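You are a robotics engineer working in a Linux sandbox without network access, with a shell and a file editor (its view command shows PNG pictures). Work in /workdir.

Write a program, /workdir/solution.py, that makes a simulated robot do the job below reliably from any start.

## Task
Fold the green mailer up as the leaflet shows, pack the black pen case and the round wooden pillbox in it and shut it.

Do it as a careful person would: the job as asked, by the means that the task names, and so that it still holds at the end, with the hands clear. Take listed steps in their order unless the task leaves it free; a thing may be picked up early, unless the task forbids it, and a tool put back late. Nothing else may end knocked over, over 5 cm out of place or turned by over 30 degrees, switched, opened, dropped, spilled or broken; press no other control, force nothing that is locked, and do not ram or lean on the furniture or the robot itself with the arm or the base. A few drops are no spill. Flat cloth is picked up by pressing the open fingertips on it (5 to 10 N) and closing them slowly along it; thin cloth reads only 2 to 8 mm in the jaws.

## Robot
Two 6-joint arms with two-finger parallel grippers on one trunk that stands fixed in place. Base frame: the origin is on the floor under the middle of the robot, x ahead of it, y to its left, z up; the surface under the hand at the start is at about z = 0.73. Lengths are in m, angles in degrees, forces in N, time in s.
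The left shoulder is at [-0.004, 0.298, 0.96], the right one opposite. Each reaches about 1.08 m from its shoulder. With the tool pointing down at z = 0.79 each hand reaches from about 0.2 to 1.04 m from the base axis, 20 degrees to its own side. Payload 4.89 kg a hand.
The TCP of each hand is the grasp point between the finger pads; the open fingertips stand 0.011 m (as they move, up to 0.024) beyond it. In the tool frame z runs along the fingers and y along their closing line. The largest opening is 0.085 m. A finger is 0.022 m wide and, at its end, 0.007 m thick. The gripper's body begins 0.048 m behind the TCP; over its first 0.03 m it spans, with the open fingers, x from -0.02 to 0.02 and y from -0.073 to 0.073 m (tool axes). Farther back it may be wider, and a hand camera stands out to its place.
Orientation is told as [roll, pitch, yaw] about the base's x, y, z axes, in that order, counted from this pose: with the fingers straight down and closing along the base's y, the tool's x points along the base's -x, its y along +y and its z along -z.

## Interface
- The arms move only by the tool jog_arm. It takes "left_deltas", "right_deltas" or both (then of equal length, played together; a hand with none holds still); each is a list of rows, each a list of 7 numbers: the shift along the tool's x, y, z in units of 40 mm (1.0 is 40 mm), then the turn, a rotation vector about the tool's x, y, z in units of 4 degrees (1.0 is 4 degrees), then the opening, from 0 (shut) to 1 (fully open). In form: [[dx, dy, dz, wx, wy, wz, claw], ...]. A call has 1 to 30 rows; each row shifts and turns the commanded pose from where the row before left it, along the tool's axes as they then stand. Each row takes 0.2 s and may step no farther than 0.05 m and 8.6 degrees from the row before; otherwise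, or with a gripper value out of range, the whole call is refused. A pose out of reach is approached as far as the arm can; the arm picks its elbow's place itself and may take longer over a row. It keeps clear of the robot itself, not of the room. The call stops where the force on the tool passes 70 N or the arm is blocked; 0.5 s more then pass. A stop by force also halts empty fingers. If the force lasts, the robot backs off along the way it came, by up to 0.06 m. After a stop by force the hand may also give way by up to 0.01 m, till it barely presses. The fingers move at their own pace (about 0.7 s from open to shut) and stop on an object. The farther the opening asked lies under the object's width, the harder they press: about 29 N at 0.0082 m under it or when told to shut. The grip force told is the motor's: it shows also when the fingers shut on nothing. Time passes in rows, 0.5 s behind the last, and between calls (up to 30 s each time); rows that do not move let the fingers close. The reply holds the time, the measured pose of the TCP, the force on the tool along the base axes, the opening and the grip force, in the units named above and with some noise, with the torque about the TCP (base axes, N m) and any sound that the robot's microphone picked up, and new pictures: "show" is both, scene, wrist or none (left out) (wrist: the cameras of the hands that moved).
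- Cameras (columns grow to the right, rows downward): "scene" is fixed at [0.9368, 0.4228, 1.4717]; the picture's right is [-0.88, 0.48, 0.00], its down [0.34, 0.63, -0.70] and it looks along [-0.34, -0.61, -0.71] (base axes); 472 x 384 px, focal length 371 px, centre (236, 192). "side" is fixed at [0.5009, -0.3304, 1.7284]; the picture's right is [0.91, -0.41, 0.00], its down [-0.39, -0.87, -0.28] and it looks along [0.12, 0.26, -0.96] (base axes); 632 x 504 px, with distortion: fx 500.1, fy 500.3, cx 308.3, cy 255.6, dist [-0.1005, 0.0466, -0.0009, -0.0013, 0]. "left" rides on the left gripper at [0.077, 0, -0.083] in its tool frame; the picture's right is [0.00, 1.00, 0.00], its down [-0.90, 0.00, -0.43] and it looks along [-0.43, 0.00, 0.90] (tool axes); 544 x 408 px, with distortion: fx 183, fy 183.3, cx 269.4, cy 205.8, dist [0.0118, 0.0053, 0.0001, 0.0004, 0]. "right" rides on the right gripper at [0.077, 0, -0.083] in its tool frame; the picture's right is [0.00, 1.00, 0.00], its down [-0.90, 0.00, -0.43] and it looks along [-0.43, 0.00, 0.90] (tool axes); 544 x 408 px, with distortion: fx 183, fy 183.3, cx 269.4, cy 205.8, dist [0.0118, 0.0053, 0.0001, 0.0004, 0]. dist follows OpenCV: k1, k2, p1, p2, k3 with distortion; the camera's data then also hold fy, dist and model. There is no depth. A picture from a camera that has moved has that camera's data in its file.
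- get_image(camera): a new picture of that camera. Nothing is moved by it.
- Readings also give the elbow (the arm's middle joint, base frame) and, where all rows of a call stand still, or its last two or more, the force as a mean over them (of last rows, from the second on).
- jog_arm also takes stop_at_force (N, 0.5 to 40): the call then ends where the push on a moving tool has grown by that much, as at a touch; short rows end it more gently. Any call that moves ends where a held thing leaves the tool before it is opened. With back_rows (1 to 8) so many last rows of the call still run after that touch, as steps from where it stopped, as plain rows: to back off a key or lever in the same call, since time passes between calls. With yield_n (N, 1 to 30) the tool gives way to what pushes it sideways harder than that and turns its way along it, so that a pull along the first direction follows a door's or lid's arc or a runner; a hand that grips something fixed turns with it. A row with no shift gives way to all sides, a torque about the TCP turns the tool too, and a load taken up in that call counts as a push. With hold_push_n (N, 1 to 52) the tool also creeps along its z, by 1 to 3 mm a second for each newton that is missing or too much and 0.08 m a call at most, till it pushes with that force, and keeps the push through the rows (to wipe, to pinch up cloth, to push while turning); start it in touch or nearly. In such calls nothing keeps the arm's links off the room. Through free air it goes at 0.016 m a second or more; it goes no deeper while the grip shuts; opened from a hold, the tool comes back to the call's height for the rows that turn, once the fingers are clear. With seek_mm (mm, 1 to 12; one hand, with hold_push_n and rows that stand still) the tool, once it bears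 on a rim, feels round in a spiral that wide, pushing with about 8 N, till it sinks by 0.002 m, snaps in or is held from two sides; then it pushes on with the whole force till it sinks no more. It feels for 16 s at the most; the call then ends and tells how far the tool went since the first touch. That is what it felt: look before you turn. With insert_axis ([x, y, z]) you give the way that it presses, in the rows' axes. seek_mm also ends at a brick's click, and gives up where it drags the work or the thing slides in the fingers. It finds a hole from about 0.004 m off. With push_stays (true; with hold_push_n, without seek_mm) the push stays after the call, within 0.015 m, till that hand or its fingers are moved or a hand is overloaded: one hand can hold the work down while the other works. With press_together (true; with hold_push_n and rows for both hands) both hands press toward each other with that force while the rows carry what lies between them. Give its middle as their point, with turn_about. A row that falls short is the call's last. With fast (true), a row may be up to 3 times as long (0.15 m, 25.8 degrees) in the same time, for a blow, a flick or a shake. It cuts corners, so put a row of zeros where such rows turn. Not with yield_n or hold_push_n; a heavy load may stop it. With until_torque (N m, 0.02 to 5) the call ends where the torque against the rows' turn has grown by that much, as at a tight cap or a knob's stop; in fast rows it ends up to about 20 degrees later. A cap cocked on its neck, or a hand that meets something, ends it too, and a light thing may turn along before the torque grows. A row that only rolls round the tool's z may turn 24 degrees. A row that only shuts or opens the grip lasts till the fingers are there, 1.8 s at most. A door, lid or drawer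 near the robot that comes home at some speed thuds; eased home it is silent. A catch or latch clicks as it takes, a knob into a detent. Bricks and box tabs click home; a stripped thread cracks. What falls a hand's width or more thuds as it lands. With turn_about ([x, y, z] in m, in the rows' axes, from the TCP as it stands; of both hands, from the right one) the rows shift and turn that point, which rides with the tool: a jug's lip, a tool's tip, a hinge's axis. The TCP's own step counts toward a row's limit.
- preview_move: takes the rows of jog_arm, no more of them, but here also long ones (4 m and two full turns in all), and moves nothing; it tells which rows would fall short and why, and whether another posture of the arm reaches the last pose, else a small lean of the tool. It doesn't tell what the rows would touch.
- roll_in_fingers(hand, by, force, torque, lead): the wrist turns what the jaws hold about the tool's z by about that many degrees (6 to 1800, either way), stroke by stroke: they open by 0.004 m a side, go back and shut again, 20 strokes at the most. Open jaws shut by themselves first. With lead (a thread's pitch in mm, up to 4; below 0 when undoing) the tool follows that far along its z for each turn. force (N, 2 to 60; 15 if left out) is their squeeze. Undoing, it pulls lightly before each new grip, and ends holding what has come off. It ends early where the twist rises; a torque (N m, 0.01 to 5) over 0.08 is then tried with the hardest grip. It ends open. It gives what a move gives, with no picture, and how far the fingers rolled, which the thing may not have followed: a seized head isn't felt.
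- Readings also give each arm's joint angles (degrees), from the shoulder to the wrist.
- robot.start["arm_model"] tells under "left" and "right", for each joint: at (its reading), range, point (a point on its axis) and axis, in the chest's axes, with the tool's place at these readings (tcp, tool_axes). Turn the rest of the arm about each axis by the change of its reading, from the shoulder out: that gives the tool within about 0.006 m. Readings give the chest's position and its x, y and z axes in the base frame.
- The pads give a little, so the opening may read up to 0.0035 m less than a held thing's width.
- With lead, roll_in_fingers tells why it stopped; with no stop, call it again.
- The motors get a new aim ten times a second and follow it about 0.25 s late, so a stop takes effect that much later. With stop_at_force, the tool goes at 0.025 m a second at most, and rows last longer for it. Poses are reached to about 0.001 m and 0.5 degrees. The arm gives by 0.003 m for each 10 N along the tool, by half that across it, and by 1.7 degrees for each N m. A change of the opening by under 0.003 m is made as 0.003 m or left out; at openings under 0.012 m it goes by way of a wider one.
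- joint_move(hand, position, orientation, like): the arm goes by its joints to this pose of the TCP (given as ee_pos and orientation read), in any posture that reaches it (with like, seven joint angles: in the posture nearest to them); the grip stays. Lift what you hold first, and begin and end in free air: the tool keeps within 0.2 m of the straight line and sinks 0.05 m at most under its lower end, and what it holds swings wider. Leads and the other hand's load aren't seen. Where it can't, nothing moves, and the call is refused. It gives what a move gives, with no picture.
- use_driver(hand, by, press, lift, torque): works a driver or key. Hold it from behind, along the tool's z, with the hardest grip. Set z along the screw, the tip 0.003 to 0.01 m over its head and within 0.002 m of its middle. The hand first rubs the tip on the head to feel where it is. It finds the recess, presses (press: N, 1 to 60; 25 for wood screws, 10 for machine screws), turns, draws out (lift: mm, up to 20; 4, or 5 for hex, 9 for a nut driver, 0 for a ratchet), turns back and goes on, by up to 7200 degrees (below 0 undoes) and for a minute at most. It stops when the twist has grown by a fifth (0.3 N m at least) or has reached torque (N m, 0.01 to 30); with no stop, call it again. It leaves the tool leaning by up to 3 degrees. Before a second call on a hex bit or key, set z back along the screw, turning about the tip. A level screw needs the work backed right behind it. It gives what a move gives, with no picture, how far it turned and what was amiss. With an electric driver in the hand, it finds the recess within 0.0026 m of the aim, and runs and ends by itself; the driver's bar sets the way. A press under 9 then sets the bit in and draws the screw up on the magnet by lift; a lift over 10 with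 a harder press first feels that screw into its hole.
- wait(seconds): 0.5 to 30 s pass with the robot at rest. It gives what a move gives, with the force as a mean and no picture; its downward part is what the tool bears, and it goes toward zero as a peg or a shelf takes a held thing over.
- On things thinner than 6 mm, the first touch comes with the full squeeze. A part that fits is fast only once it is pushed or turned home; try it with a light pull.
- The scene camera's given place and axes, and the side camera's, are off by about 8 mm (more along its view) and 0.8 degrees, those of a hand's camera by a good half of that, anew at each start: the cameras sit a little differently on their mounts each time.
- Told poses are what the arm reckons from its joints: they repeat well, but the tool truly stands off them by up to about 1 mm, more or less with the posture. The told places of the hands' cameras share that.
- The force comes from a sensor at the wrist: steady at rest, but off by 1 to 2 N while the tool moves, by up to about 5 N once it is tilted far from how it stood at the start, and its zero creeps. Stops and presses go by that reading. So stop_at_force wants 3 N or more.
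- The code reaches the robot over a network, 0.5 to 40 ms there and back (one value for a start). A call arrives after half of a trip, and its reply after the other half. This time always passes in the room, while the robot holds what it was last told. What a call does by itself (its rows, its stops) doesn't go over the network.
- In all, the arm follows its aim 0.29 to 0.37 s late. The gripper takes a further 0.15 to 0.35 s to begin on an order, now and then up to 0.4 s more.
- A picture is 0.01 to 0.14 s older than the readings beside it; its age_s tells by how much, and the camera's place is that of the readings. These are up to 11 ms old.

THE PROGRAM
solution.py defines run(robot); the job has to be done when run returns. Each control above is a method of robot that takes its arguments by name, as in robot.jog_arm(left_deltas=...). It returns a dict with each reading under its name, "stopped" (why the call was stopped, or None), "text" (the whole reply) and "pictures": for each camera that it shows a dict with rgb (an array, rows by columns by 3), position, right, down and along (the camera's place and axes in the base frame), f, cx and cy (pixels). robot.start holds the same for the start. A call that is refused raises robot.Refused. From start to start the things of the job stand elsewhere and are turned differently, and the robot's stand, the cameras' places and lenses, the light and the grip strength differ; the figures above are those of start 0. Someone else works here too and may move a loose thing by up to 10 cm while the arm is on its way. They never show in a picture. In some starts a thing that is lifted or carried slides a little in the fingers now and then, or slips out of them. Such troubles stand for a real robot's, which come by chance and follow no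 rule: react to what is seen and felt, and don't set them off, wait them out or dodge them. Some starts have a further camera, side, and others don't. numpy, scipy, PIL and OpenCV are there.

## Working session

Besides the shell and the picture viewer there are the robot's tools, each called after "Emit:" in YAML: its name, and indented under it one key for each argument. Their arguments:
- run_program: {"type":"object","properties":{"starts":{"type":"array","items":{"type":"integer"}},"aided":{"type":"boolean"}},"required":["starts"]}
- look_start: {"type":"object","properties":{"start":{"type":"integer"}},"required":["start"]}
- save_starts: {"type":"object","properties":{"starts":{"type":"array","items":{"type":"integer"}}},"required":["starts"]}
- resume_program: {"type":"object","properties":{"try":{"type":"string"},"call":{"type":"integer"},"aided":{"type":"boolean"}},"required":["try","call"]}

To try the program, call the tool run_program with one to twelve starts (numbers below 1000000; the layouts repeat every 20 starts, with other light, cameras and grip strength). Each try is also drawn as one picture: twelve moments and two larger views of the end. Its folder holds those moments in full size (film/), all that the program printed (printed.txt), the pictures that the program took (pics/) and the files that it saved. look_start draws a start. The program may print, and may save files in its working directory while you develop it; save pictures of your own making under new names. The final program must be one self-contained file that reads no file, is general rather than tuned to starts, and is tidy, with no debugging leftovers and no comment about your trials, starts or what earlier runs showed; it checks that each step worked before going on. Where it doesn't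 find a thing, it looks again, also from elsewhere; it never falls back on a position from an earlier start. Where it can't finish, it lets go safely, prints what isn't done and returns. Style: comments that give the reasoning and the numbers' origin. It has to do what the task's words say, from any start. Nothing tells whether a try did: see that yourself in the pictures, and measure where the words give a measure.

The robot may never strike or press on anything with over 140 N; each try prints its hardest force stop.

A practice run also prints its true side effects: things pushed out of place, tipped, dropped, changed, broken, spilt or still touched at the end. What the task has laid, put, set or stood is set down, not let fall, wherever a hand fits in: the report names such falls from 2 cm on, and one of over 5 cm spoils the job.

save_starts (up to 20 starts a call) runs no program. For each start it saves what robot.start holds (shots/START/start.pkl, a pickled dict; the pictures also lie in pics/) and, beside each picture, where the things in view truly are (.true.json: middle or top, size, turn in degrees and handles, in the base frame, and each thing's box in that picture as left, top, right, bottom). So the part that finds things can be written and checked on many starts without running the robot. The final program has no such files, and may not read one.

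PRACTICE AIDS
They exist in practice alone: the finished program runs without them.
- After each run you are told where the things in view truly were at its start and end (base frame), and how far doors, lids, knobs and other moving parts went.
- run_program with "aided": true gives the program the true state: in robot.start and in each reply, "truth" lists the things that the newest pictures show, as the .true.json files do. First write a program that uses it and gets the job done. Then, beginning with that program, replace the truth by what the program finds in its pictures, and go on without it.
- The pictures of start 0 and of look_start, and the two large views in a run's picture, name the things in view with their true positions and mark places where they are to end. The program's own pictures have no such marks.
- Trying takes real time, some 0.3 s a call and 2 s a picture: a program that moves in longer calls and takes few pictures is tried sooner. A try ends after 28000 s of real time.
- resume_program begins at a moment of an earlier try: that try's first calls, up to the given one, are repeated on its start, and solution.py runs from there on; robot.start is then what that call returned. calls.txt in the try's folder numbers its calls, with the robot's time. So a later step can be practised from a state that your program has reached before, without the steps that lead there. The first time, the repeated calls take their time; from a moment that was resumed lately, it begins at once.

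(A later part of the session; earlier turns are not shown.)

```bash
cd /workdir; ls; ls dev; wc -l dev/*.py
```

```text
a.png
dev
dump.py
dump2.py
m0.png
m1.png
pics
runs
shots
solution.py
start0
b.sh
blank_mean.png
cam.py
chk.py
core.py
dbg.py
e1.py
e2.py
e3.py
e4.py
e5.py
e6.py
e7.py
geo.py
io_.py
lib0.py
lim.pkl
m.py
mont.py
paths.py
reach.py
s1.py
s2.py
s3.py
s4.py
s5.py
x1.py
x2.py
x3.py
x4.py
   15 dev/cam.py
   22 dev/chk.py
  136 dev/core.py
   61 dev/dbg.py
   23 dev/e1.py
    8 dev/e2.py
   20 dev/e3.py
   25 dev/e4.py
   25 dev/e5.py
   34 dev/e6.py
   19 dev/e7.py
  129 dev/geo.py
    6 dev/io_.py
   81 dev/lib0.py
    8 dev/m.py
   17 dev/mont.py
   80 dev/paths.py
   21 dev/reach.py
   25 dev/s1.py
   12 dev/s2.py
    8 dev/s3.py
   30 dev/s4.py
   34 dev/s5.py
   40 dev/x1.py
   18 dev/x2.py
   76 dev/x3.py
   77 dev/x4.py
 1050 total
```

```bash
cd /workdir/dev; cat core.py; cat paths.py
```

```text
import math
import re

import cv2
import numpy as np
from scipy.optimize import least_squares
from scipy.spatial.transform import Rotation

LEFT, RIGHT = -1, 1                     # a side is also the sign of X there
NAME = {LEFT: "left", RIGHT: "right"}
DOWN = np.diag([-1.0, 1.0, -1.0])       # tool axes at orientation [0, 0, 0]
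UP = np.array([0.0, 0.0, 1.0])


class Failed(Exception):
    """A step did not work and cannot be mended."""


def sin(deg):
    return np.sin(np.radians(deg))


def cos(deg):
    return np.cos(np.radians(deg))


def turn(x, y, z):
    """Matrix of a rotation vector given in degrees."""
    return Rotation.from_rotvec(np.radians([x, y, z])).as_matrix()


def wrap(deg):
    return (deg + 180) % 360 - 180


def tip_length(opening):
    """TCP to fingertip: 11 mm open, 24 mm shut, on the arc of the 57.5 mm finger link."""
    return math.sqrt(57.5 ** 2 - (opening / 2 - 5.7) ** 2) - 33


def lean(out, back, spin=0):
    """Tool axes of a right hand whose wrist leans toward +X (out) and +Y (back).

    At spin 0 the camera is toward -Y and the jaws close along X; at 90 it is toward +X.
    """
    upright = np.array([[0.0, -1, 0], [-1, 0, 0], [0, 0, -1]])
    return turn(-back, out, 0) @ turn(0, 0, spin) @ upright


def touching(point, normal, axes):
    """Place of the shut fingertip (22 x 14 mm, 22 x 24 mm at 9 mm up) that rests on a plane."""
    corners = np.array([(x, y * k, z) for x in (-11, 11) for k in (-1, 1)
                        for y, z in ((7, 0), (12, -9))]) @ axes.T
    return np.asarray(point, float) - np.min(corners @ normal) * np.asarray(normal)


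class Frame:
    """An upright frame on the table, in mm and degrees."""

    def __init__(self, x, y, z, yaw):
        self.origin, self.yaw, self.axes = np.array([x, y, z], float), yaw, turn(0, 0, yaw)

    def to_base(self, points):
        return self.origin + np.asarray(points, float) @ self.axes.T

    def from_base(self, points):
        return (np.asarray(points, float) - self.origin) @ self.axes

    def pose(self, side, tip, axes, opening=0):
        """Hand pose from a fingertip place given for the right side, mirrored for the left."""
        mirror = np.diag([side, 1.0, 1.0])
        axes = self.axes @ mirror @ axes @ np.diag([1.0, side, 1.0])
        return self.to_base(mirror @ tip) - axes[:, 2] * tip_length(opening), axes, opening


class Hands:
    """Plays poses (TCP in mm, tool axes, opening in mm) as rows of jog_arm."""

    def __init__(self, robot):
        self.robot, self.reply = robot, robot.start
        self.aim = {side: (*self.measured(side), self.opening(side)) for side in NAME}

    def measured(self, side):
        name = NAME[side]
        axes = Rotation.from_euler("xyz", self.reply[name + "_orientation"], degrees=True)
        return 1000 * np.array(self.reply[name + "_ee_pos"]), axes.as_matrix() @ DOWN

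    def opening(self, side):
        return min(85.0, max(0.0, 1000 * self.reply[NAME[side] + "_opening"]))

    def force(self, side):
        return np.array(self.reply[NAME[side] + "_wrist_force"])

    def wait(self, seconds):
        self.reply = self.robot.wait(seconds=seconds)

    def rows_to(self, starts, goals, step):
        """Splits the way into rows of at most `step` mm and 8 degrees: a list of {side: pose}."""
        spins = {side: Rotation.from_matrix(starts[side][1].T @ goal[1]).as_rotvec(degrees=True)
                 for side, goal in goals.items()}
        count = max(1, *(math.ceil(max(np.linalg.norm(goal[0] - starts[side][0]) / step,
                                       np.linalg.norm(spins[side]) / 8)) for side, goal in goals.items()))
        return [{side: (starts[side][0] + part * (goal[0] - starts[side][0]),
                        starts[side][1] @ turn(*part * spins[side]), goal[2])
                 for side, goal in goals.items()} for part in np.arange(1, count + 1) / count]

    def move(self, paths, step=45, carrying=False, **options):
        """Runs {side: [pose, ...]}; a shorter path waits at its end. False if it was stopped."""
        plan = []
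        for i in range(max(map(len, paths.values()))):
            goals = {side: path[min(i, len(path) - 1)] for side, path in paths.items()}
            plan += self.rows_to(plan[-1] if plan else self.aim, goals, step)
        while plan:
            part, rows, wanted = plan[:30], {}, dict(self.aim)
            for side in part[0]:
                poses = [self.aim[side]] + [row[side] for row in part]
                rows[NAME[side] + "_deltas"] = [
                    [*(a[1].T @ (b[0] - a[0]) / 40).tolist(),
                     *(Rotation.from_matrix(a[1].T @ b[1]).as_rotvec(degrees=True) / 4).tolist(),
                     float(b[2]) / 85] for a, b in zip(poses, poses[1:])]
            self.reply = self.robot.jog_arm(**rows, **options)
            why = self.reply["stopped"] or ("out of reach" in self.reply["text"] and "out of reach")
            if not why:
                self.aim.update(part[-1])
                plan = plan[30:]
                continue
            # A stop makes both arms take their measured poses as the new aims.
            row = re.search(r"row (\d+)", why)
            done = min(int(row.group(1)), len(part)) if row else len(part)
            wanted.update(part[done - 1])
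            self.aim = {side: (*self.measured(side), wanted[side][2]) for side in NAME}
            if carrying or "left the tool" not in why:
                return False
            # Card that brushes both fingers counts as held; its parting is no reason to stop.
            plan = self.rows_to(self.aim, wanted, step) + [{**wanted, **row} for row in plan[done:]]
        return True


HINGE = 56.5
X_AXIS = np.array([1.0, 0.0, 0.0])


def wall_axes(end, angle):
    """Directions up a front (end -1) or back (+1) wall and out of its outer face."""
    return (np.array([0, end * cos(angle), sin(angle)]), np.array([0, end * sin(angle), -cos(angle)]))


def front_hook(y, z, tilt=30, opening=85):
    """near finger's pad corner at (y, z)"""
    axes = lean(0, -tilt, 90)
    return np.array([40, y, z]) + opening / 2 * np.array([0, cos(tilt), sin(tilt)]), axes, opening


def front_lift(angle, hinge=-HINGE, reach=50):
    along, outside = wall_axes(-1, angle)
    return front_hook(*((0, hinge, 1.5) + reach * along + 1.5 * outside)[1:])


def lid_push(angle, reach, back):
    along, outside = wall_axes(1, angle)
    axes = lean(np.interp(angle, [50, 125], [28, 10]), back)
    x = np.interp(angle, [50, 125], [25, 0])
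    if reach is None:
        return (x, HINGE + 12.5, -20.5) + 233 * along, axes
    return touching((x, HINGE, 1.5) + reach * along + 1.5 * outside, outside, axes), axes


def front_press(angle, opening=14):
    along, outside = wall_axes(-1, angle)
    tip = (40, -HINGE, 1.5) + 46 * along + 1.5 * outside + opening / 2 * np.array([0, cos(33), -sin(33)])
    return tip, turn(-33, 0, 0) @ lean(0, 0, 90), opening


def wall_grip(angle, opening=0, up=36, x=48, out=12):
    along, _ = wall_axes(-1, angle)
    return (x, -HINGE, 1.5) + up * along, turn(90 - angle, 0, 0) @ lean(out, 0, 90), opening


def ear_push(end, wall, angle):
    up, out = wall_axes(end, wall)
    at = lambda *values: np.interp(angle, [-25, 0, 30, 60, 90, 130, 165], values)
    if end > 0:
        axes = lean(at(52, 52, 48, 42, 28, 10, 3), at(8, 0, -10, -18, -25, -27, -28))
    else:
        axes = lean(12, at(-10, -10, -7, -3, 0, 0, 0))
    along, outside = cos(angle) * X_AXIS - sin(angle) * out, sin(angle) * X_AXIS + cos(angle) * out
    height = at(22, 22, 22, 22, 24, 28, 28) if end > 0 else 34
    point = (90, end * HINGE, 1.5) + height * up + at(34, 34, 36, 38, 38, 38, 38) * along + 1.5 * outside
    return touching(point, outside, axes), axes


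def heading(angle):
    return np.array([cos(angle), 0, sin(angle)])


def side_lift(angle, y=-8, opening=0):
    """the finger's inner flank on the free edge, the tip 22 mm under it"""
    out = np.interp(angle, [40, 90], [30, 14])
    axes, edge = lean(out, -4), (93.3, y, 1.5) + 137 * heading(angle)
    return edge + 22 * axes[:, 2] - (11 + opening / 2) * axes[:, 1], axes, opening


def roll(bend):
    """inner finger on the inner wall, outer finger behind the outer wall"""
    crease = (93.3, -8, 66.5) + 6.9 * heading(90 + bend / 2)
    outside = heading(bend)
    axes = lean(np.interp(bend, [0, 100, 165], [20, 22, 0]), -4)
    point = crease + np.interp(bend, [0, 130, 180], [46, 44, 40]) * heading(90 + bend) + 1.5 * outside
    opening = 62 if bend < 90 else (97 - point[0]) / -axes[0, 1]
    corners = np.array([(0, opening / 2 + y, z) for y, z in ((0, 0), (7, 0), (12, -9))]) @ axes.T
    return point - corners[np.argmin(corners @ outside)], axes, opening


def tilted(pose, angle):
    axes, pivot = turn(-angle, 0, 0), np.array([0, 58.0, 0])
    return (pivot + axes @ (pose[0] - pivot), axes @ pose[1], *pose[2:])
```

```bash
cd /workdir/dev; cat dbg.py; cat x4.py; cat m.py; cat b.sh
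```

```text
np.set_printoptions(precision=1, suppress=True, linewidth=200)
SHORT={'front wall':'F','back wall':'B','lid':'lid','tuck flap':'flap'}
for _s in ('left','right'):
    for _a,_b in (('front ear','fe'),('back ear','be'),('outer wall','out'),('wall top','top'),('inner wall','in'),('lid wing','wing')): SHORT[_s+' '+_a]=_b+_s[0].upper()
def truth(H,tag='',cams=('side','scene'),box=None):
    o={}
    for c in cams:
        r=H.robot.get_image(camera=c); T=r.get('truth') or []
        if isinstance(T,dict): T=T.get('things',[])
        for t in T:
            n=t['name'].replace('green mailer ','')
            if 'now' in t: o[SHORT.get(n,n)]=t['now']
            elif t['name']=='green mailer': o['base']=t
            elif 'pen' in n: o['pen']=t
            elif 'pill' in n: o['pill']=t
    b=o.get('base')
    print(f"[{tag}] t={H.reply['time_s']:.0f}",b and (b['centre'],b['yaw'],b['tilt']),' '.join(f'{k}={v:.0f}' for k,v in sorted(o.items()) if isinstance(v,float) and abs(v)>1),
          'FL',H.force(LEFT) if box is None else H.force(LEFT)@box.axes,'FR',H.force(RIGHT) if box is None else H.force(RIGHT)@box.axes)
    return o
def true_box(H,tag='',cams=('side','scene')):
    b=truth(H,tag,cams)['base']; return Frame(b['centre'][0]*1000,b['centre'][1]*1000,730,b['yaw'])
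_mv=Hands.move
def _move(self,paths,step=45,**o):
    ok=_mv(self,paths,step,**o)
    if not ok:
        print('STOP',str(self.reply['stopped'])[:150])
        if 'stop_at_force' not in o: print([l for l in self.reply['text'].split('\n') if not l.startswith(('left_','chest'))]); raise Failed('stop')
    t=self.reply['text']
    for line in t.split('\n'):
        if not line.startswith(('left','right','chest','time_s')): print('  >>',line[:200])
    return ok
Hands.move=_move

import json
def ckpt(H,box,tag):
    with open('ckpt.txt','a') as f: f.write(json.dumps([tag,H.reply['time_s'],[*box.origin.tolist(),box.yaw],{s:[a[0].tolist(),a[1].tolist(),float(a[2])] for s,a in H.aim.items()}])+'\n')
def restore(H):
    tag,t,b,aims=RESUME
    H.aim={int(s):(np.array(a[0]),np.array(a[1]),a[2]) for s,a in aims.items()}
    return Frame(*b)
def go(H,box,side,*poses,**kw): return H.move({side:[box.pose(side,np.array(p[0],float),*p[1:]) for p in poses]},**kw)
def up(pose,dz,w=None): return (pose[0]+dz*UP,pose[1],(pose[2] if len(pose)>2 else 0) if w is None else w)
def back_off(pose,d,w=None): return (pose[0]-d*pose[1][:,2],pose[1],(pose[2] if len(pose)>2 else 0) if w is None else w)
def press(H,box,side,x,y,axes,high=110,depth=12,w=0):
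    p=touching((x,y,3),UP,axes)
    go(H,box,side,((x,y,high),axes,w),(p+(0,0,6),axes,w)); f=H.force(side)[2]
    go(H,box,side,(p-(0,0,depth),axes,w),step=6); print('press',side,round(H.force(side)[2]-f,1))
def lift_off(H,box,side,high=110):
    p,axes,w=H.aim[side]; p=p.copy(); p[2]=box.origin[2]+high+20
    H.move({side:[(H.aim[side][0]+(0,0,16),axes,w),(p,axes,w)]})
def rng(a,b,d): return np.linspace(a,b,int(round(abs(b-a)/d))+1)
def take_wall(H,box,side,angle,**k):
    g=wall_grip(angle,36,**k); c=wall_grip(angle,0,**k)
    go(H,box,side,back_off(g,70),g,c,c,c); print('grip',H.opening(side),H.reply[NAME[side]+'_grip_force'],H.force(side)@box.axes)
def leave_wall(H,box,side,angle,**k):
    g=wall_grip(angle,30,**k); go(H,box,side,g,g,g,back_off(g,70))
def run(robot):
    H=Hands(robot)
    try: main(H)
    except Failed as e: print('failed',e)
ALL=('side','scene','left','right')
def drag(H,goal):
    box=true_box(H); A=lean(15,0)
    for k in range(3):
        P=touching((125,10,3),UP,A)
        H.move({s:[box.pose(s,P+(0,0,40),A),box.pose(s,P+(0,0,4),A),box.pose(s,P-(0,0,6),A)] for s in NAME})
        d=goal.origin-box.origin; g=Frame(*(goal.origin+d/np.linalg.norm(d)*3),-90)
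        H.move({s:[g.pose(s,P-(0,0,6),A)] for s in NAME},step=12)
        H.move({s:[g.pose(s,P+(0,0,6),A),g.pose(s,P+(0,0,60),A)] for s in NAME})
        box=true_box(H,'drag')
        if np.linalg.norm(box.origin-goal.origin)<3.5: break
    return box
def prebend(H,box):
    press(H,box,LEFT,45,102,lean(25,20,60),high=60)
    go(H,box,RIGHT,front_hook(-138,45,15),front_hook(-130,0,25),front_hook(-112,-28),*[front_lift(x,HINGE,163) for x in rng(0,84,8.4)])
    truth(H,'prebend',box=box); H.wait(4)
    go(H,box,RIGHT,*[front_lift(x,HINGE,163) for x in rng(75,27,8)])
    truth(H,'prebent',box=box)
    lift_off(H,box,LEFT,90)
    go(H,box,RIGHT,*[front_hook(-17-105*cos(x),-39+105*sin(x)) for x in rng(46,4,7)])
    truth(H,'rocked',box=box)
    press(H,box,LEFT,45,8,lean(28,0),high=100)
    return true_box(H,'held')
def front(H,box):
    go(H,box,RIGHT,*[front_lift(x) for x in rng(0,60,12)]); truth(H,'front 60',box=box)
    G=lambda a,w=0: wall_grip(a,w,x=40,out=0,up=42)
    go(H,box,RIGHT,*[(G(60)[0]+(w/2-1.5)*np.array([0,cos(30),sin(30)])*(w>0),G(60)[1],w) for w in (70,50,30,12,0,0)])
    print(H.opening(RIGHT))
    go(H,box,LEFT,((55,8,30),lean(28,0)),((110,0,60),lean(22,0,30)))
    press(H,box,LEFT,185,0,lean(15,0,90),high=50,w=70)
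    go(H,box,RIGHT,*[G(a) for a in rng(67,123,8)],*[front_press(123)]*2,*[front_press(a) for a in rng(129,154,5)]); truth(H,'front 148',box=box); H.wait(12)
    truth(H,'front 148',box=box,cams=('right','side'))
    go(H,box,RIGHT,*[front_press(a) for a in rng(141,123,9)],G(115,16),G(107,20),G(99,24),G(91,28),G(86,30),up(G(86,30),60)); truth(H,'front rest',box=box)
LID=[(a,None,np.interp(a,[45,80],[-6,0])) for a in rng(27,92,6.5)]+[(102,208,6),(112,205,15),(122,170,22),(128,110,22),(134,60,18),(141,54,11),(148,52,5)]
def back(H,box):
    p,a=lid_push(*LID[0])
    go(H,box,RIGHT,((170,0,120),lean(20,0,50)),((180,200,p[2]),a),((130,p[1],p[2]),a),(p,a)); truth(H,'behind flap',box=box)
    go(H,box,RIGHT,*[lid_push(*x) for x in LID[1:11]]); truth(H,'back 92',box=box,cams=ALL)
    go(H,box,RIGHT,*[lid_push(*x) for x in LID[11:]],step=25); truth(H,'back 148',box=box,cams=ALL); H.wait(12)
    go(H,box,RIGHT,*[lid_push(*x) for x in LID[-2:7:-1]],step=25)
    go(H,box,RIGHT,up(lid_push(*LID[8]),60)); truth(H,'back rest',box=box,cams=ALL)
    go(H,box,RIGHT,((150,-20,270),lean(15,0)))
    H.move({LEFT:[(*H.aim[LEFT][:2],85)]}); lift_off(H,box,LEFT,120)
    return true_box(H,'walls',ALL)
def ears(H,box,side,fr,bk):
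    for end,wall in ((1,bk),(-1,fr)):
        s=ear_push(end,wall,-25)
        way=[((150,-50,110),s[1]),up(s,70)] if end<0 else [((220,10,110),s[1]),back_off((s[0]+(25,0,0),s[1]),50),(s[0]+(25,0,0),s[1])]
        go(H,box,side,*way,*[ear_push(end,wall,a) for a in rng(-25,168,12)]); truth(H,'ear max',cams=(NAME[side],'side'),box=box); H.wait(2)
        go(H,box,side,*[ear_push(end,wall,a) for a in rng(150,70,16)],back_off(ear_push(end,wall,70),70))
        truth(H,'ear rest',cams=(NAME[side],'side'),box=box)
def lift_side(H,box,side):
    G=wall_grip(88,x=58)
    go(H,box,-side,*[tilted(G,a) for a in (0,8,15,22)]); truth(H,'tilted',box=box)
    p,a,w=side_lift(16,-32)
    go(H,box,side,((200,-40,130),a),(p+(32,0,70),a),(p+(32,0,-3),a),(p+(0,0,-3),a),side_lift(20,-32),side_lift(25,-32)); truth(H,'hooked',box=box)
    go(H,box,-side,*[tilted(G,a) for a in (15,8,0)],up(G,-3)); truth(H,'lowered',box=box)
    go(H,box,side,*[side_lift(x,np.interp(x,[25,70],[-32,-8])) for x in rng(33,97,8)]); truth(H,'side up',box=box,cams=ALL); H.wait(3)
    go(H,box,side,*[side_lift(x) for x in rng(88,40,12)],up(side_lift(35),90)); truth(H,'side rest',box=box)
def right_back(H,box,side):
    p,a=lid_push(52,None,0)
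    go(H,box,side,((190,20,190),a),((190,p[1],190),a),((110,p[1],p[2]),a),(p,a),*[lid_push(x,None,0) for x in rng(60,102,7)]); truth(H,'B pushed',box=box,cams=ALL)
    go(H,box,side,*[lid_push(x,None,0) for x in (95,88,80)],up(lid_push(78,None,0),50),((190,30,250),lean(20,0))); truth(H,'B rest',box=box,cams=ALL)
def roll_side(H,box,side):
    def T(t,c=('side',)): truth(H,t+f' o={H.opening(side):.1f}',box=box,cams=c)
    def P(x,z,out,w): return ((x,-8,z),lean(out,-4),w)
    p,a,w=side_lift(40,opening=62)
    go(H,box,side,(p+(15,0,80),a,62),(p+(15,0,0),a,62),*[side_lift(x,opening=62) for x in rng(40,88,12)],roll(0))
    go(H,box,side,*[roll(b) for b in rng(10,150,10)],step=12); T('r150')
    for k in range(4):
        go(H,box,side,P(84,20,-4,40),P(89,13,-10,40),*[P(90,13,-10,0)]*3); T('deep')
        go(H,box,side,*[P(90,14+i,-10+3*i,0) for i in range(1,5)],P(90,18,0,0),P(90,18,0,0)); T('rot')
        if H.opening(side)<11.5: break
    go(H,box,side,P(90,-1,0,0),step=3); T('down')
    go(H,box,side,P(90,9,0,0),*[P(90,9,0,30)]*3,P(90,85,0,30),P(90,85,0,0),P(90,85,0,0),P(90,72,0,0)); T('free')
    go(H,box,side,P(90,52,0,0),step=3); T('strip')
    go(H,box,side,P(90,90,0,0),((150,-8,130),lean(15,0),0)); T('left',ALL)
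def main(H):
    box=restore(H)
    roll_side(H,box,LEFT); ckpt(H,box,'rolled')
    go(H,box,LEFT,((130,-50,130),lean(12,-2,90)))
    box=true_box(H)
    take_wall(H,box,LEFT,88,x=58); go(H,box,RIGHT,wall_grip(88,x=58)); leave_wall(H,box,RIGHT,88,x=58)
    lift_side(H,box,RIGHT); ckpt(H,box,'lifted2')
    roll_side(H,box,RIGHT); ckpt(H,box,'rolled2')
#!/bin/bash
# R=020 T=tag ./b.sh files...  embeds that checkpoint and tells the call to resume from
cd /workdir/dev; cat "$@" > ../solution.py
if [ -n "$R" ]; then python - <<P
import glob,json
d=glob.glob('/workdir/runs/$R*')[0]
c=[json.loads(l) for f in glob.glob(d+'/**/ckpt.txt',recursive=True) for l in open(f)]
c=[x for x in c if x[0]=='$T'][-1]
open('/workdir/solution.py','a').write('\nRESUME='+repr(c)+'\n')
print(d,[l.strip() for l in open(d+'/calls.txt') if abs(float(l.split()[1])-c[1])<0.3])
P
fi
python -c "import ast;ast.parse(open('../solution.py').read())" && echo built
```

```bash
cd /workdir/dev; cat geo.py; cat chk.py; cat reach.py; cat s3.py; cat mont.py; cat cam.py; cat io_.py; ls ../runs; ls ../runs/028_start17 ../runs/028_start17/pics | head -80
```

```text
import numpy as np, math, cv2, pickle
from scipy.spatial.transform import Rotation as Rot
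from scipy.spatial import cKDTree
def rot(axis, deg):
    a = np.asarray(axis, float); return Rot.from_rotvec(a/np.linalg.norm(a)*math.radians(deg)).as_matrix()
def mir(P): return [(-x,y) for x,y in P]
EAR=[(90,59),(140,59),(143,62),(143,103),(119,118),(90,120)]
WING=[(82,124),(97,128),(112,138),(127,153),(139,172),(139,205),(82,224)]
PAN={'base':(None,None,None,[(-93,-56.5),(93,-56.5),(93,56.5),(-93,56.5)]),
 'front':('base',(0,-56.5),(-1,0,0),[(-90,-56.5),(90,-56.5),(90,-121),(-90,-121)]),
 'back':('base',(0,56.5),(1,0,0),[(-90,56.5),(90,56.5),(90,121.5),(-90,121.5)]),
 'lid':('back',(0,121.5),(1,0,0),[(-82,121.5),(82,121.5),(82,231),(-82,231)]),
 'flap':('lid',(0,231.2),(1,0,0),[(-78,231),(78,231),(78,272),(73,283),(62,290),(-62,290),(-73,283),(-78,272)])}
for n,s in (('R',1),('L',-1)):
    f=lambda P:[(s*x,y) for x,y in P]; ax=(0,-s,0)
    PAN['fear'+n]=('front',(s*90,0),ax,f([(x,-y) for x,y in EAR]))
    PAN['bear'+n]=('back',(s*90,0),ax,f(EAR))
    PAN['wing'+n]=('lid',(s*82,0),ax,f(WING))
    PAN['out'+n]=('base',(s*93.3,0),ax,f([(93.3,-58),(158.3,-58),(158.3,58),(93.3,58)]))
    PAN['top'+n]=('out'+n,(s*158.3,0),ax,f([(158.3,-54),(165.2,-54),(165.2,54),(158.3,54)]))
    PAN['in'+n]=('top'+n,(s*165.2,0),ax,f([(165.2,-53.5),(229,-51),(229,51),(165.2,53.5)]))
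def frames(A):
    T={}
    for n,(par,piv,ax,P) in PAN.items():
        if par is None: T[n]=(np.eye(3),np.array([0,0,1.5])); continue
        R0,t0=T[par]; R=rot(ax,A.get(n,0)); p=np.array([*piv,0.])
        T[n]=(R0@R,t0+R0@(p-R@p))
    return T
def on(A,n,x,y,d=0):
    R,t=frames(A)[n]; return t+R@np.array([x,y,d],float)
def tiplen(w): return 11+math.sqrt(57.5**2-(w/2-5.7)**2)-44
def hand_parts(w):
    """convex prisms: (name, yz polygon, x half range); z forward from TCP"""
    h=w/2; t=tiplen(w); P=[]
    k=w/85
    knee=(60+12*k,-68-27*k)
    for s in (1,-1):
        m=lambda L:[(s*a,b) for a,b in L]
        P.append(('tip%d'%s,m([(h,t),(h+7,t),(h+12,t-9),(h+12,t-42),(h,t-42)]),(-11,11)))
        P.append(('fol',m([(h,t-42),(h+14,t-42),(h+31,t-50),(h+31,t-56),(h+2,t-52)]),(-14,14)))
        P.append(('coup',m([(h+31,t-50),(knee[0]+3,knee[1]),(knee[0]-4,knee[1]-7),(36,-85),(h+20,t-56)]),(-14,14)))
        P.append(('link',m([(h+1,t-45),(h+13,t-45),(20,-84),(7,-84)]),(-19.5,19.5)))
    P.append(('palm',[(-20,-50),(20,-50),(42,-80),(42,-90),(-42,-90),(-42,-80)],(-15,15)))
    P.append(('body',[(-42,-90),(42,-90),(38,-210),(-38,-210)],(-38,38)))
    P.append(('cam',[(-20,-83),(20,-83),(20,-130),(-20,-130)],(60,105)))
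    P.append(('box',[(-20,-85),(20,-85),(20,-135),(-20,-135)],(-58,-30)))
    return P
_c={}
def hand_pts(w):
    w=round(w)
    if w in _c: return _c[w]
    pts=[];lab=[]
    for n,poly,(x0,x1) in hand_parts(w):
        poly=np.array(poly,float)
        for a,b in zip(poly,np.roll(poly,-1,0)):
            for u in np.linspace(0,1,int(np.linalg.norm(b-a)/5)+2)[:-1]:
                for x in np.linspace(x0,x1,int((x1-x0)/8)+2):
                    q=a+(b-a)*u
                    if n=='body' and math.hypot(x,q[0])>44: continue
                    pts.append((x,*q)); lab.append(n)
    _c[w]=np.array(pts),np.array(lab); return _c[w]
def polydist(Q,poly):
    poly=np.array(poly,float); d=np.full(len(Q),1e9); cr=[]
    for a,b in zip(poly,np.roll(poly,-1,0)):
        e=b-a; u=np.clip((Q[:,:2]-a)@e/(e@e),0,1); d=np.minimum(d,np.linalg.norm(Q[:,:2]-a-u[:,None]*e,axis=1))
        cr.append(e[0]*(Q[:,1]-a[1])-e[1]*(Q[:,0]-a[0]))
    cr=np.array(cr); ins=(cr>=0).all(0)|(cr<=0).all(0)
    return np.hypot(np.where(ins,0,d),Q[:,2])-1.5
def clear(A,p,R,w,edge=-1e9,lim=12):
    """p = TCP (mm). returns {(part,panel):clearance}"""
    pts,lab=hand_pts(w); W=p+pts@R.T; o={}
    for n,(Rn,tn) in frames(A).items():
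        d=polydist((W-tn)@Rn,PAN[n][3])
        for l in set(lab[d<lim]): o[l,n]=d[lab==l].min()
    d=np.hypot(np.maximum(W[:,2],0),np.maximum(edge-W[:,1],0))
    for l in set(lab[d<lim]): o[l,'table']=d[lab==l].min()
    return o
def hh(a,b):
    A=a[0]+hand_pts(a[2])[0]@a[1].T; B=b[0]+hand_pts(b[2])[0]@b[1].T
    return cKDTree(A).query(B)[0].min()
def fmt(o): return ' '.join(f'{a}/{b}:{v:.0f}' for (a,b),v in sorted(o.items(),key=lambda x:x[1]))
def draw(A,hands,az=20,el=25,sc=1.1,size=(460,420),ctr=(0,0,90)):
    V=rot([1,0,0],-(90-el))@rot([0,0,1],-az); faces=[]
    for n,(R,t) in frames(A).items(): faces.append((t+np.c_[np.array(PAN[n][3],float),np.zeros(len(PAN[n][3]))]@R.T,(70,160,80)))
    for (p,R,w),col in zip(hands,((200,120,60),(90,90,220))):
        for n,poly,(x0,x1) in hand_parts(w):
            a=[p+R@np.array([x0,*q]) for q in poly]; b=[p+R@np.array([x1,*q]) for q in poly]
            faces+=[(np.array(a),col),(np.array(b),col)]+[(np.array([a[i-1],a[i],b[i],b[i-1]]),col) for i in range(len(a))]
    im=np.full((size[1],size[0],3),255,np.uint8); zb=np.full(im.shape[:2],-1e9)
    yy,xx=np.mgrid[:size[1],:size[0]]
    for F,col in faces:
        Q=(F-ctr)@V.T; uv=np.c_[size[0]/2+Q[:,0]*sc,size[1]/2-Q[:,1]*sc]
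        c,_,rk,_=np.linalg.lstsq(np.c_[uv,np.ones(len(uv))],Q[:,2],rcond=1e-6)
        if rk<3: continue
        m=np.zeros(im.shape[:2],np.uint8); cv2.fillPoly(m,[np.round(uv).astype(np.int32)],1); cv2.polylines(m,[np.round(uv).astype(np.int32)],True,2)
        z=np.clip(c[0]*xx+c[1]*yy+c[2],Q[:,2].min(),Q[:,2].max()); k=(m>0)&(z>zb-0.3); zb[k]=z[k]
        sh=0.6+0.4/np.sqrt(1+(c[0]*sc)**2+(c[1]*sc)**2)
        im[k]=np.array(col)*sh; im[k&(m==2)]=0
    return im
# ---- arms
class Arm:
    def __init__(s,start,h):
        m=start['arm_model'][h]; idx=[0,1,3,4,5,6]
        s.at=np.array(m['at'])[idx]; s.rng=np.array(m['range'])[idx]; s.pt=np.array(m['point'])[idx]+start['chest position']; s.ax=np.array(m['axis'])[idx]
        s.tcp=np.array(m['tcp'])+start['chest position']; s.R=np.array(m['tool_axes']).T; s.q=s.at.copy()
    def fk(s,q):
        R=np.eye(3);t=np.zeros(3);P=[];Ax=[]
        for i in range(6):
            P.append(R@s.pt[i]+t); Ax.append(R@s.ax[i]); Ri=rot(s.ax[i],q[i]-s.at[i]); t=t+R@(s.pt[i]-Ri@s.pt[i]); R=R@Ri
        return R@s.tcp+t,R@s.R,np.array(P),np.array(Ax)
    def ik(s,p,Rt,q=None):
        q=(s.q if q is None else q).copy()
        for it in range(60):
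            x,R,P,Ax=s.fk(q); e=np.r_[p-x,0.3*Rot.from_matrix(Rt@R.T).as_rotvec()]
            if np.linalg.norm(e)<2e-4: break
            J=np.vstack([np.cross(Ax,x-P).T,0.3*Ax.T]); d=J.T@np.linalg.solve(J@J.T+1e-4*np.eye(6),e)
            d=np.degrees(d); d*=min(1,15/np.abs(d).max()); q=np.clip(q+d,s.rng[:,0],s.rng[:,1])
        s.q=q; return q,np.linalg.norm(e)
    def links(s,q):
        x,R,P,Ax=s.fk(q); w=x-R[:,2]*0.242; out=[]
        for a,b,r in ((P[2],P[3],0.05),(P[3],P[4],0.05),(P[4],w,0.05),(w+0*w,w-R[:,2]*0.02,0.05),(w,x-R[:,2]*0.12,0.042)):
            for u in np.linspace(0,1,12): out.append([*(a+(b-a)*u),r])
        return np.array(out)
def armgap(a,b): return (np.linalg.norm(a[:,None,:3]-b[None,:,:3],axis=2)-a[:,None,3]-b[None,:,3]).min()
def lean(ax,ay,spin=0):
    """wrist leans by the rotation vector (ax toward +X, ay toward +Y) in deg; spin 0: camera toward -Y, spin 90: camera toward +X"""
    R0=np.column_stack([[0,-1,0],[-1,0,0],[0,0,-1]])
    return Rot.from_rotvec(np.radians([-ay,ax,0])).as_matrix()@rot([0,0,1],spin)@R0
def hand(tip,R,w=0): return (np.asarray(tip,float)-R[:,2]*tiplen(w),R,w)
import geo,reach
from geo import clear,fmt,hand,hh
exec(open('core.py').read()+open('paths.py').read())
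M=Frame(0,0,0,0)
XS=[500,650]
def rm(side,p):
    out=[]
    for x,y in ((XS[0],30),(XS[0],-30),(XS[1],0)):
        m,q,(P,w3)=reach.margins(side,Frame(x,y,730,-90).pose(side,np.array(p[0],float),*p[1:])); k=min(m,key=m.get)
        if m[k]<3: out.append(f'{x},{y}:{k}{m[k]:.0f}')
    if P[3][2]<850: out.append(f'w1z={P[3][2]-790:.0f}@{P[3][0]:.0f},{P[3][1]:.0f}')
    return ' '.join(out)
def show(tag,A,R,L=None,lim=9,edge=-92):
    h=M.pose(1,np.array(R[0],float),*R[1:]); o=clear(A,*h,edge=edge,lim=lim); t=f'{tag} tip={np.round(R[0])} '+fmt(o)+' ['+rm(1,R)+']'
    if L: 
        l=M.pose(-1,np.array(L[0],float),*L[1:]); t+='  || L: '+fmt({k:v for k,v in clear(A,*l,edge=edge,lim=lim).items() if 'tip' not in k[0] or k[1] not in('base','table','inL','back') and v>0.5})+f' hh={hh(h,l):.0f} ['+rm(-1,L)+']'
        g=1e9
        for x in XS:
            F=Frame(x,0,730,-90); qs={s:reach.margins(s,F.pose(s,np.array(p[0],float),*p[1:]))[1] for s,p in ((1,R),(-1,L))}
            g=min(g,geo.armgap(reach.ARM[1].links(qs[1]),reach.ARM[-1].links(qs[-1])))
        if g<0.06: t+=f' arms={g*1000:.0f}'
    print(t)
import geo,pickle,numpy as np
_st=pickle.load(open('/workdir/shots/3/start.pkl','rb'))
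ARM={-1:geo.Arm(_st,'left'),1:geo.Arm(_st,'right')}
def seg(P,a,b):
    e=b-a; u=np.clip((P-a)@e/(e@e),0,1); return np.linalg.norm(P-a-u[...,None]*e,axis=-1)
def beam(P): return np.hypot(np.maximum(P[...,0]-150,0),np.maximum(P[...,2]-800,0))
def margins(side,pose,q=None):
    """pose in base mm -> dict of margins (neg = bad), q, links"""
    arm=ARM[side]; q,e=arm.ik(pose[0]/1000,pose[1],arm.at if q is None else q); _,R,P,Ax=arm.fk(q); P=P*1000
    w3=pose[0]-pose[1][:,2]*242; pts=pose[0]+geo.hand_pts(pose[2])[0]@pose[1].T
    elb=P[2]+(P[1]-P[2])@Ax[1]*Ax[1]
    m={'ik':-e*1000+2 if e>1e-3 else 99,'elbow':157-q[2],'straight':q[2]-15,'w2':beam(P[4])-64,'w1':beam(P[3])-64,'w3':beam(w3)-60,'hand':beam(pts).min()-20,
       'upper':min(seg(w3,P[1],elb),seg(P[4],P[1],elb))-125,'handup':seg(pts,P[1],elb).min()-80,'q6':175-abs(q[5]),'q4':273-q[3],'q5':abs(q[4])-12}
    return m,q,(P,w3)
if __name__=='__main__':
    exec(open('core.py').read()); F=Frame(0,0,730,-90)
    rows,good=pickle.load(open('lim.pkl','rb'))
    for q,w1,w2,w3,v,why in rows:
        m,q,_=margins(1,F.pose(1,v[:3],lean(*v[3:])),q); k=min(m,key=m.get)
        if abs(m[k])>4: print(np.round(v),k,round(m[k]),'hand',round(m['hand']),'up',round(m['upper']),round(m['handup']))
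    print(len(rows))
exec(open('chk.py').read())
A0={'front':88,'back':84,'fearR':92,'fearL':92,'bearR':88,'bearL':88}
L=wall_grip(88,x=58)
for a in (15,30,60,75,90): show(f'sl{a}',{**A0,'outR':a},side_lift(a),L)
for a in (45,70,90): show(f'slo{a}',{**A0,'outR':a},side_lift(a,opening=62),L)
for b in (0,30,60,85,90,110,135,160,180):
    r=roll(b); show(f'roll{b} w={r[2]:.0f}',{**A0,'outR':90,'topR':b/2,'inR':b/2},r,L,lim=12)
for a in (60,80,100): show(f'lid{a}',{**A0,'back':a,'outR':45},lid_push(a,None,0),L,lim=12)
import sys
from PIL import Image, ImageDraw
# mont.py out cols scale files... ; file may be path@l,t,r,b
out,cols,sc=sys.argv[1],int(sys.argv[2]),float(sys.argv[3])
ims=[]
for f in sys.argv[4:]:
    box=None
    if '@' in f: f,b=f.split('@'); box=tuple(map(int,b.split(',')))
    im=Image.open(f).convert('RGB')
    if box: im=im.crop(box)
    im=im.resize((int(im.width*sc),int(im.height*sc)),Image.LANCZOS)
    ImageDraw.Draw(im).text((3,3),'/'.join(f.split('/')[-1:]),fill=(255,255,0))
    ims.append(im)
W=max(i.width for i in ims);H=max(i.height for i in ims)
M=Image.new('RGB',(W*cols,H*((len(ims)+cols-1)//cols)))
for k,i in enumerate(ims): M.paste(i,((k%cols)*W,(k//cols)*H))
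M.save(out)
import numpy as np, cv2
def project(pic,P):
    d=np.asarray(P,float)-pic['position']
    z=d@pic['along']; zz=np.maximum(z,1e-6); x=d@pic['right']/zz; y=d@pic['down']/zz
    r2=x*x+y*y
    ok=(z>0.02)&(r2<4)
    if 'dist' in pic:
        k1,k2,p1,p2,k3=pic['dist']; s=1+k1*r2+k2*r2**2+k3*r2**3
        x,y=x*s+2*p1*x*y+p2*(r2+2*x*x), y*s+p1*(r2+2*y*y)+2*p2*x*y
    u=pic['f']*x+pic['cx']; v=pic.get('fy',pic['f'])*y+pic['cy']
    return np.where(ok,u,-1e4),np.where(ok,v,-1e4)
def top(pic,x0,x1,y0,y1,res,z=0.73):
    X,Y=np.meshgrid(np.arange(x1,x0,-res),np.arange(y1,y0,-res),indexing='ij')
    u,v=project(pic,np.dstack([X,Y,np.full_like(X,z)]))
    return cv2.remap(pic['rgb'],u.astype(np.float32),v.astype(np.float32),cv2.INTER_LINEAR)
import json,numpy as np,cv2
def load(f):
    p=json.load(open(f[:-4]+'.json'))
    for k in ('position','right','down','along','dist'):
        if k in p: p[k]=np.array(p[k],float)
    p['rgb']=cv2.imread(f)[:,:,::-1].copy(); return p
002_start0
003_start19
004_start19
005_start9
006_start9
007_start9
008_start17
009_start17
010_start17
011_start17
012_start13
013_start13
014_start13
015_start17
016_start3
017_start3
018_start17
019_start17
020_start17
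021_start17
022_start17
023_start17
024_start17
025_start17
026_start17
027_start17
028_start17
../runs/028_start17:
calls.txt
ckpt.txt
film
film.png
pics
printed.txt
solution.py

../runs/028_start17/pics:
161_side.json
161_side.png
163_side.json
163_side.png
165_side.json
165_side.png
167_side.json
167_side.png
170_side.json
170_side.png
172_side.json
172_side.png
174_side.json
174_side.png
175_scene.json
175_scene.png
176_left.json
176_left.png
177_right.json
177_right.png
179_side.json
179_side.png
180_scene.json
180_scene.png
185_side.json
185_side.png
186_scene.json
186_scene.png
188_side.json
188_side.png
189_scene.json
189_scene.png
191_side.json
191_side.png
192_scene.json
192_scene.png
194_side.json
194_side.png
195_scene.json
195_scene.png
196_left.json
196_left.png
197_right.json
197_right.png
200_side.json
200_side.png
201_scene.json
201_scene.png
204_side.json
204_side.png
206_side.json
206_side.png
208_side.json
208_side.png
211_side.json
211_side.png
213_side.json
213_side.png
215_side.json
215_side.png
217_side.json
217_side.png
218_scene.json
218_scene.png
219_left.json
219_left.png
220_right.json
220_right.png
```

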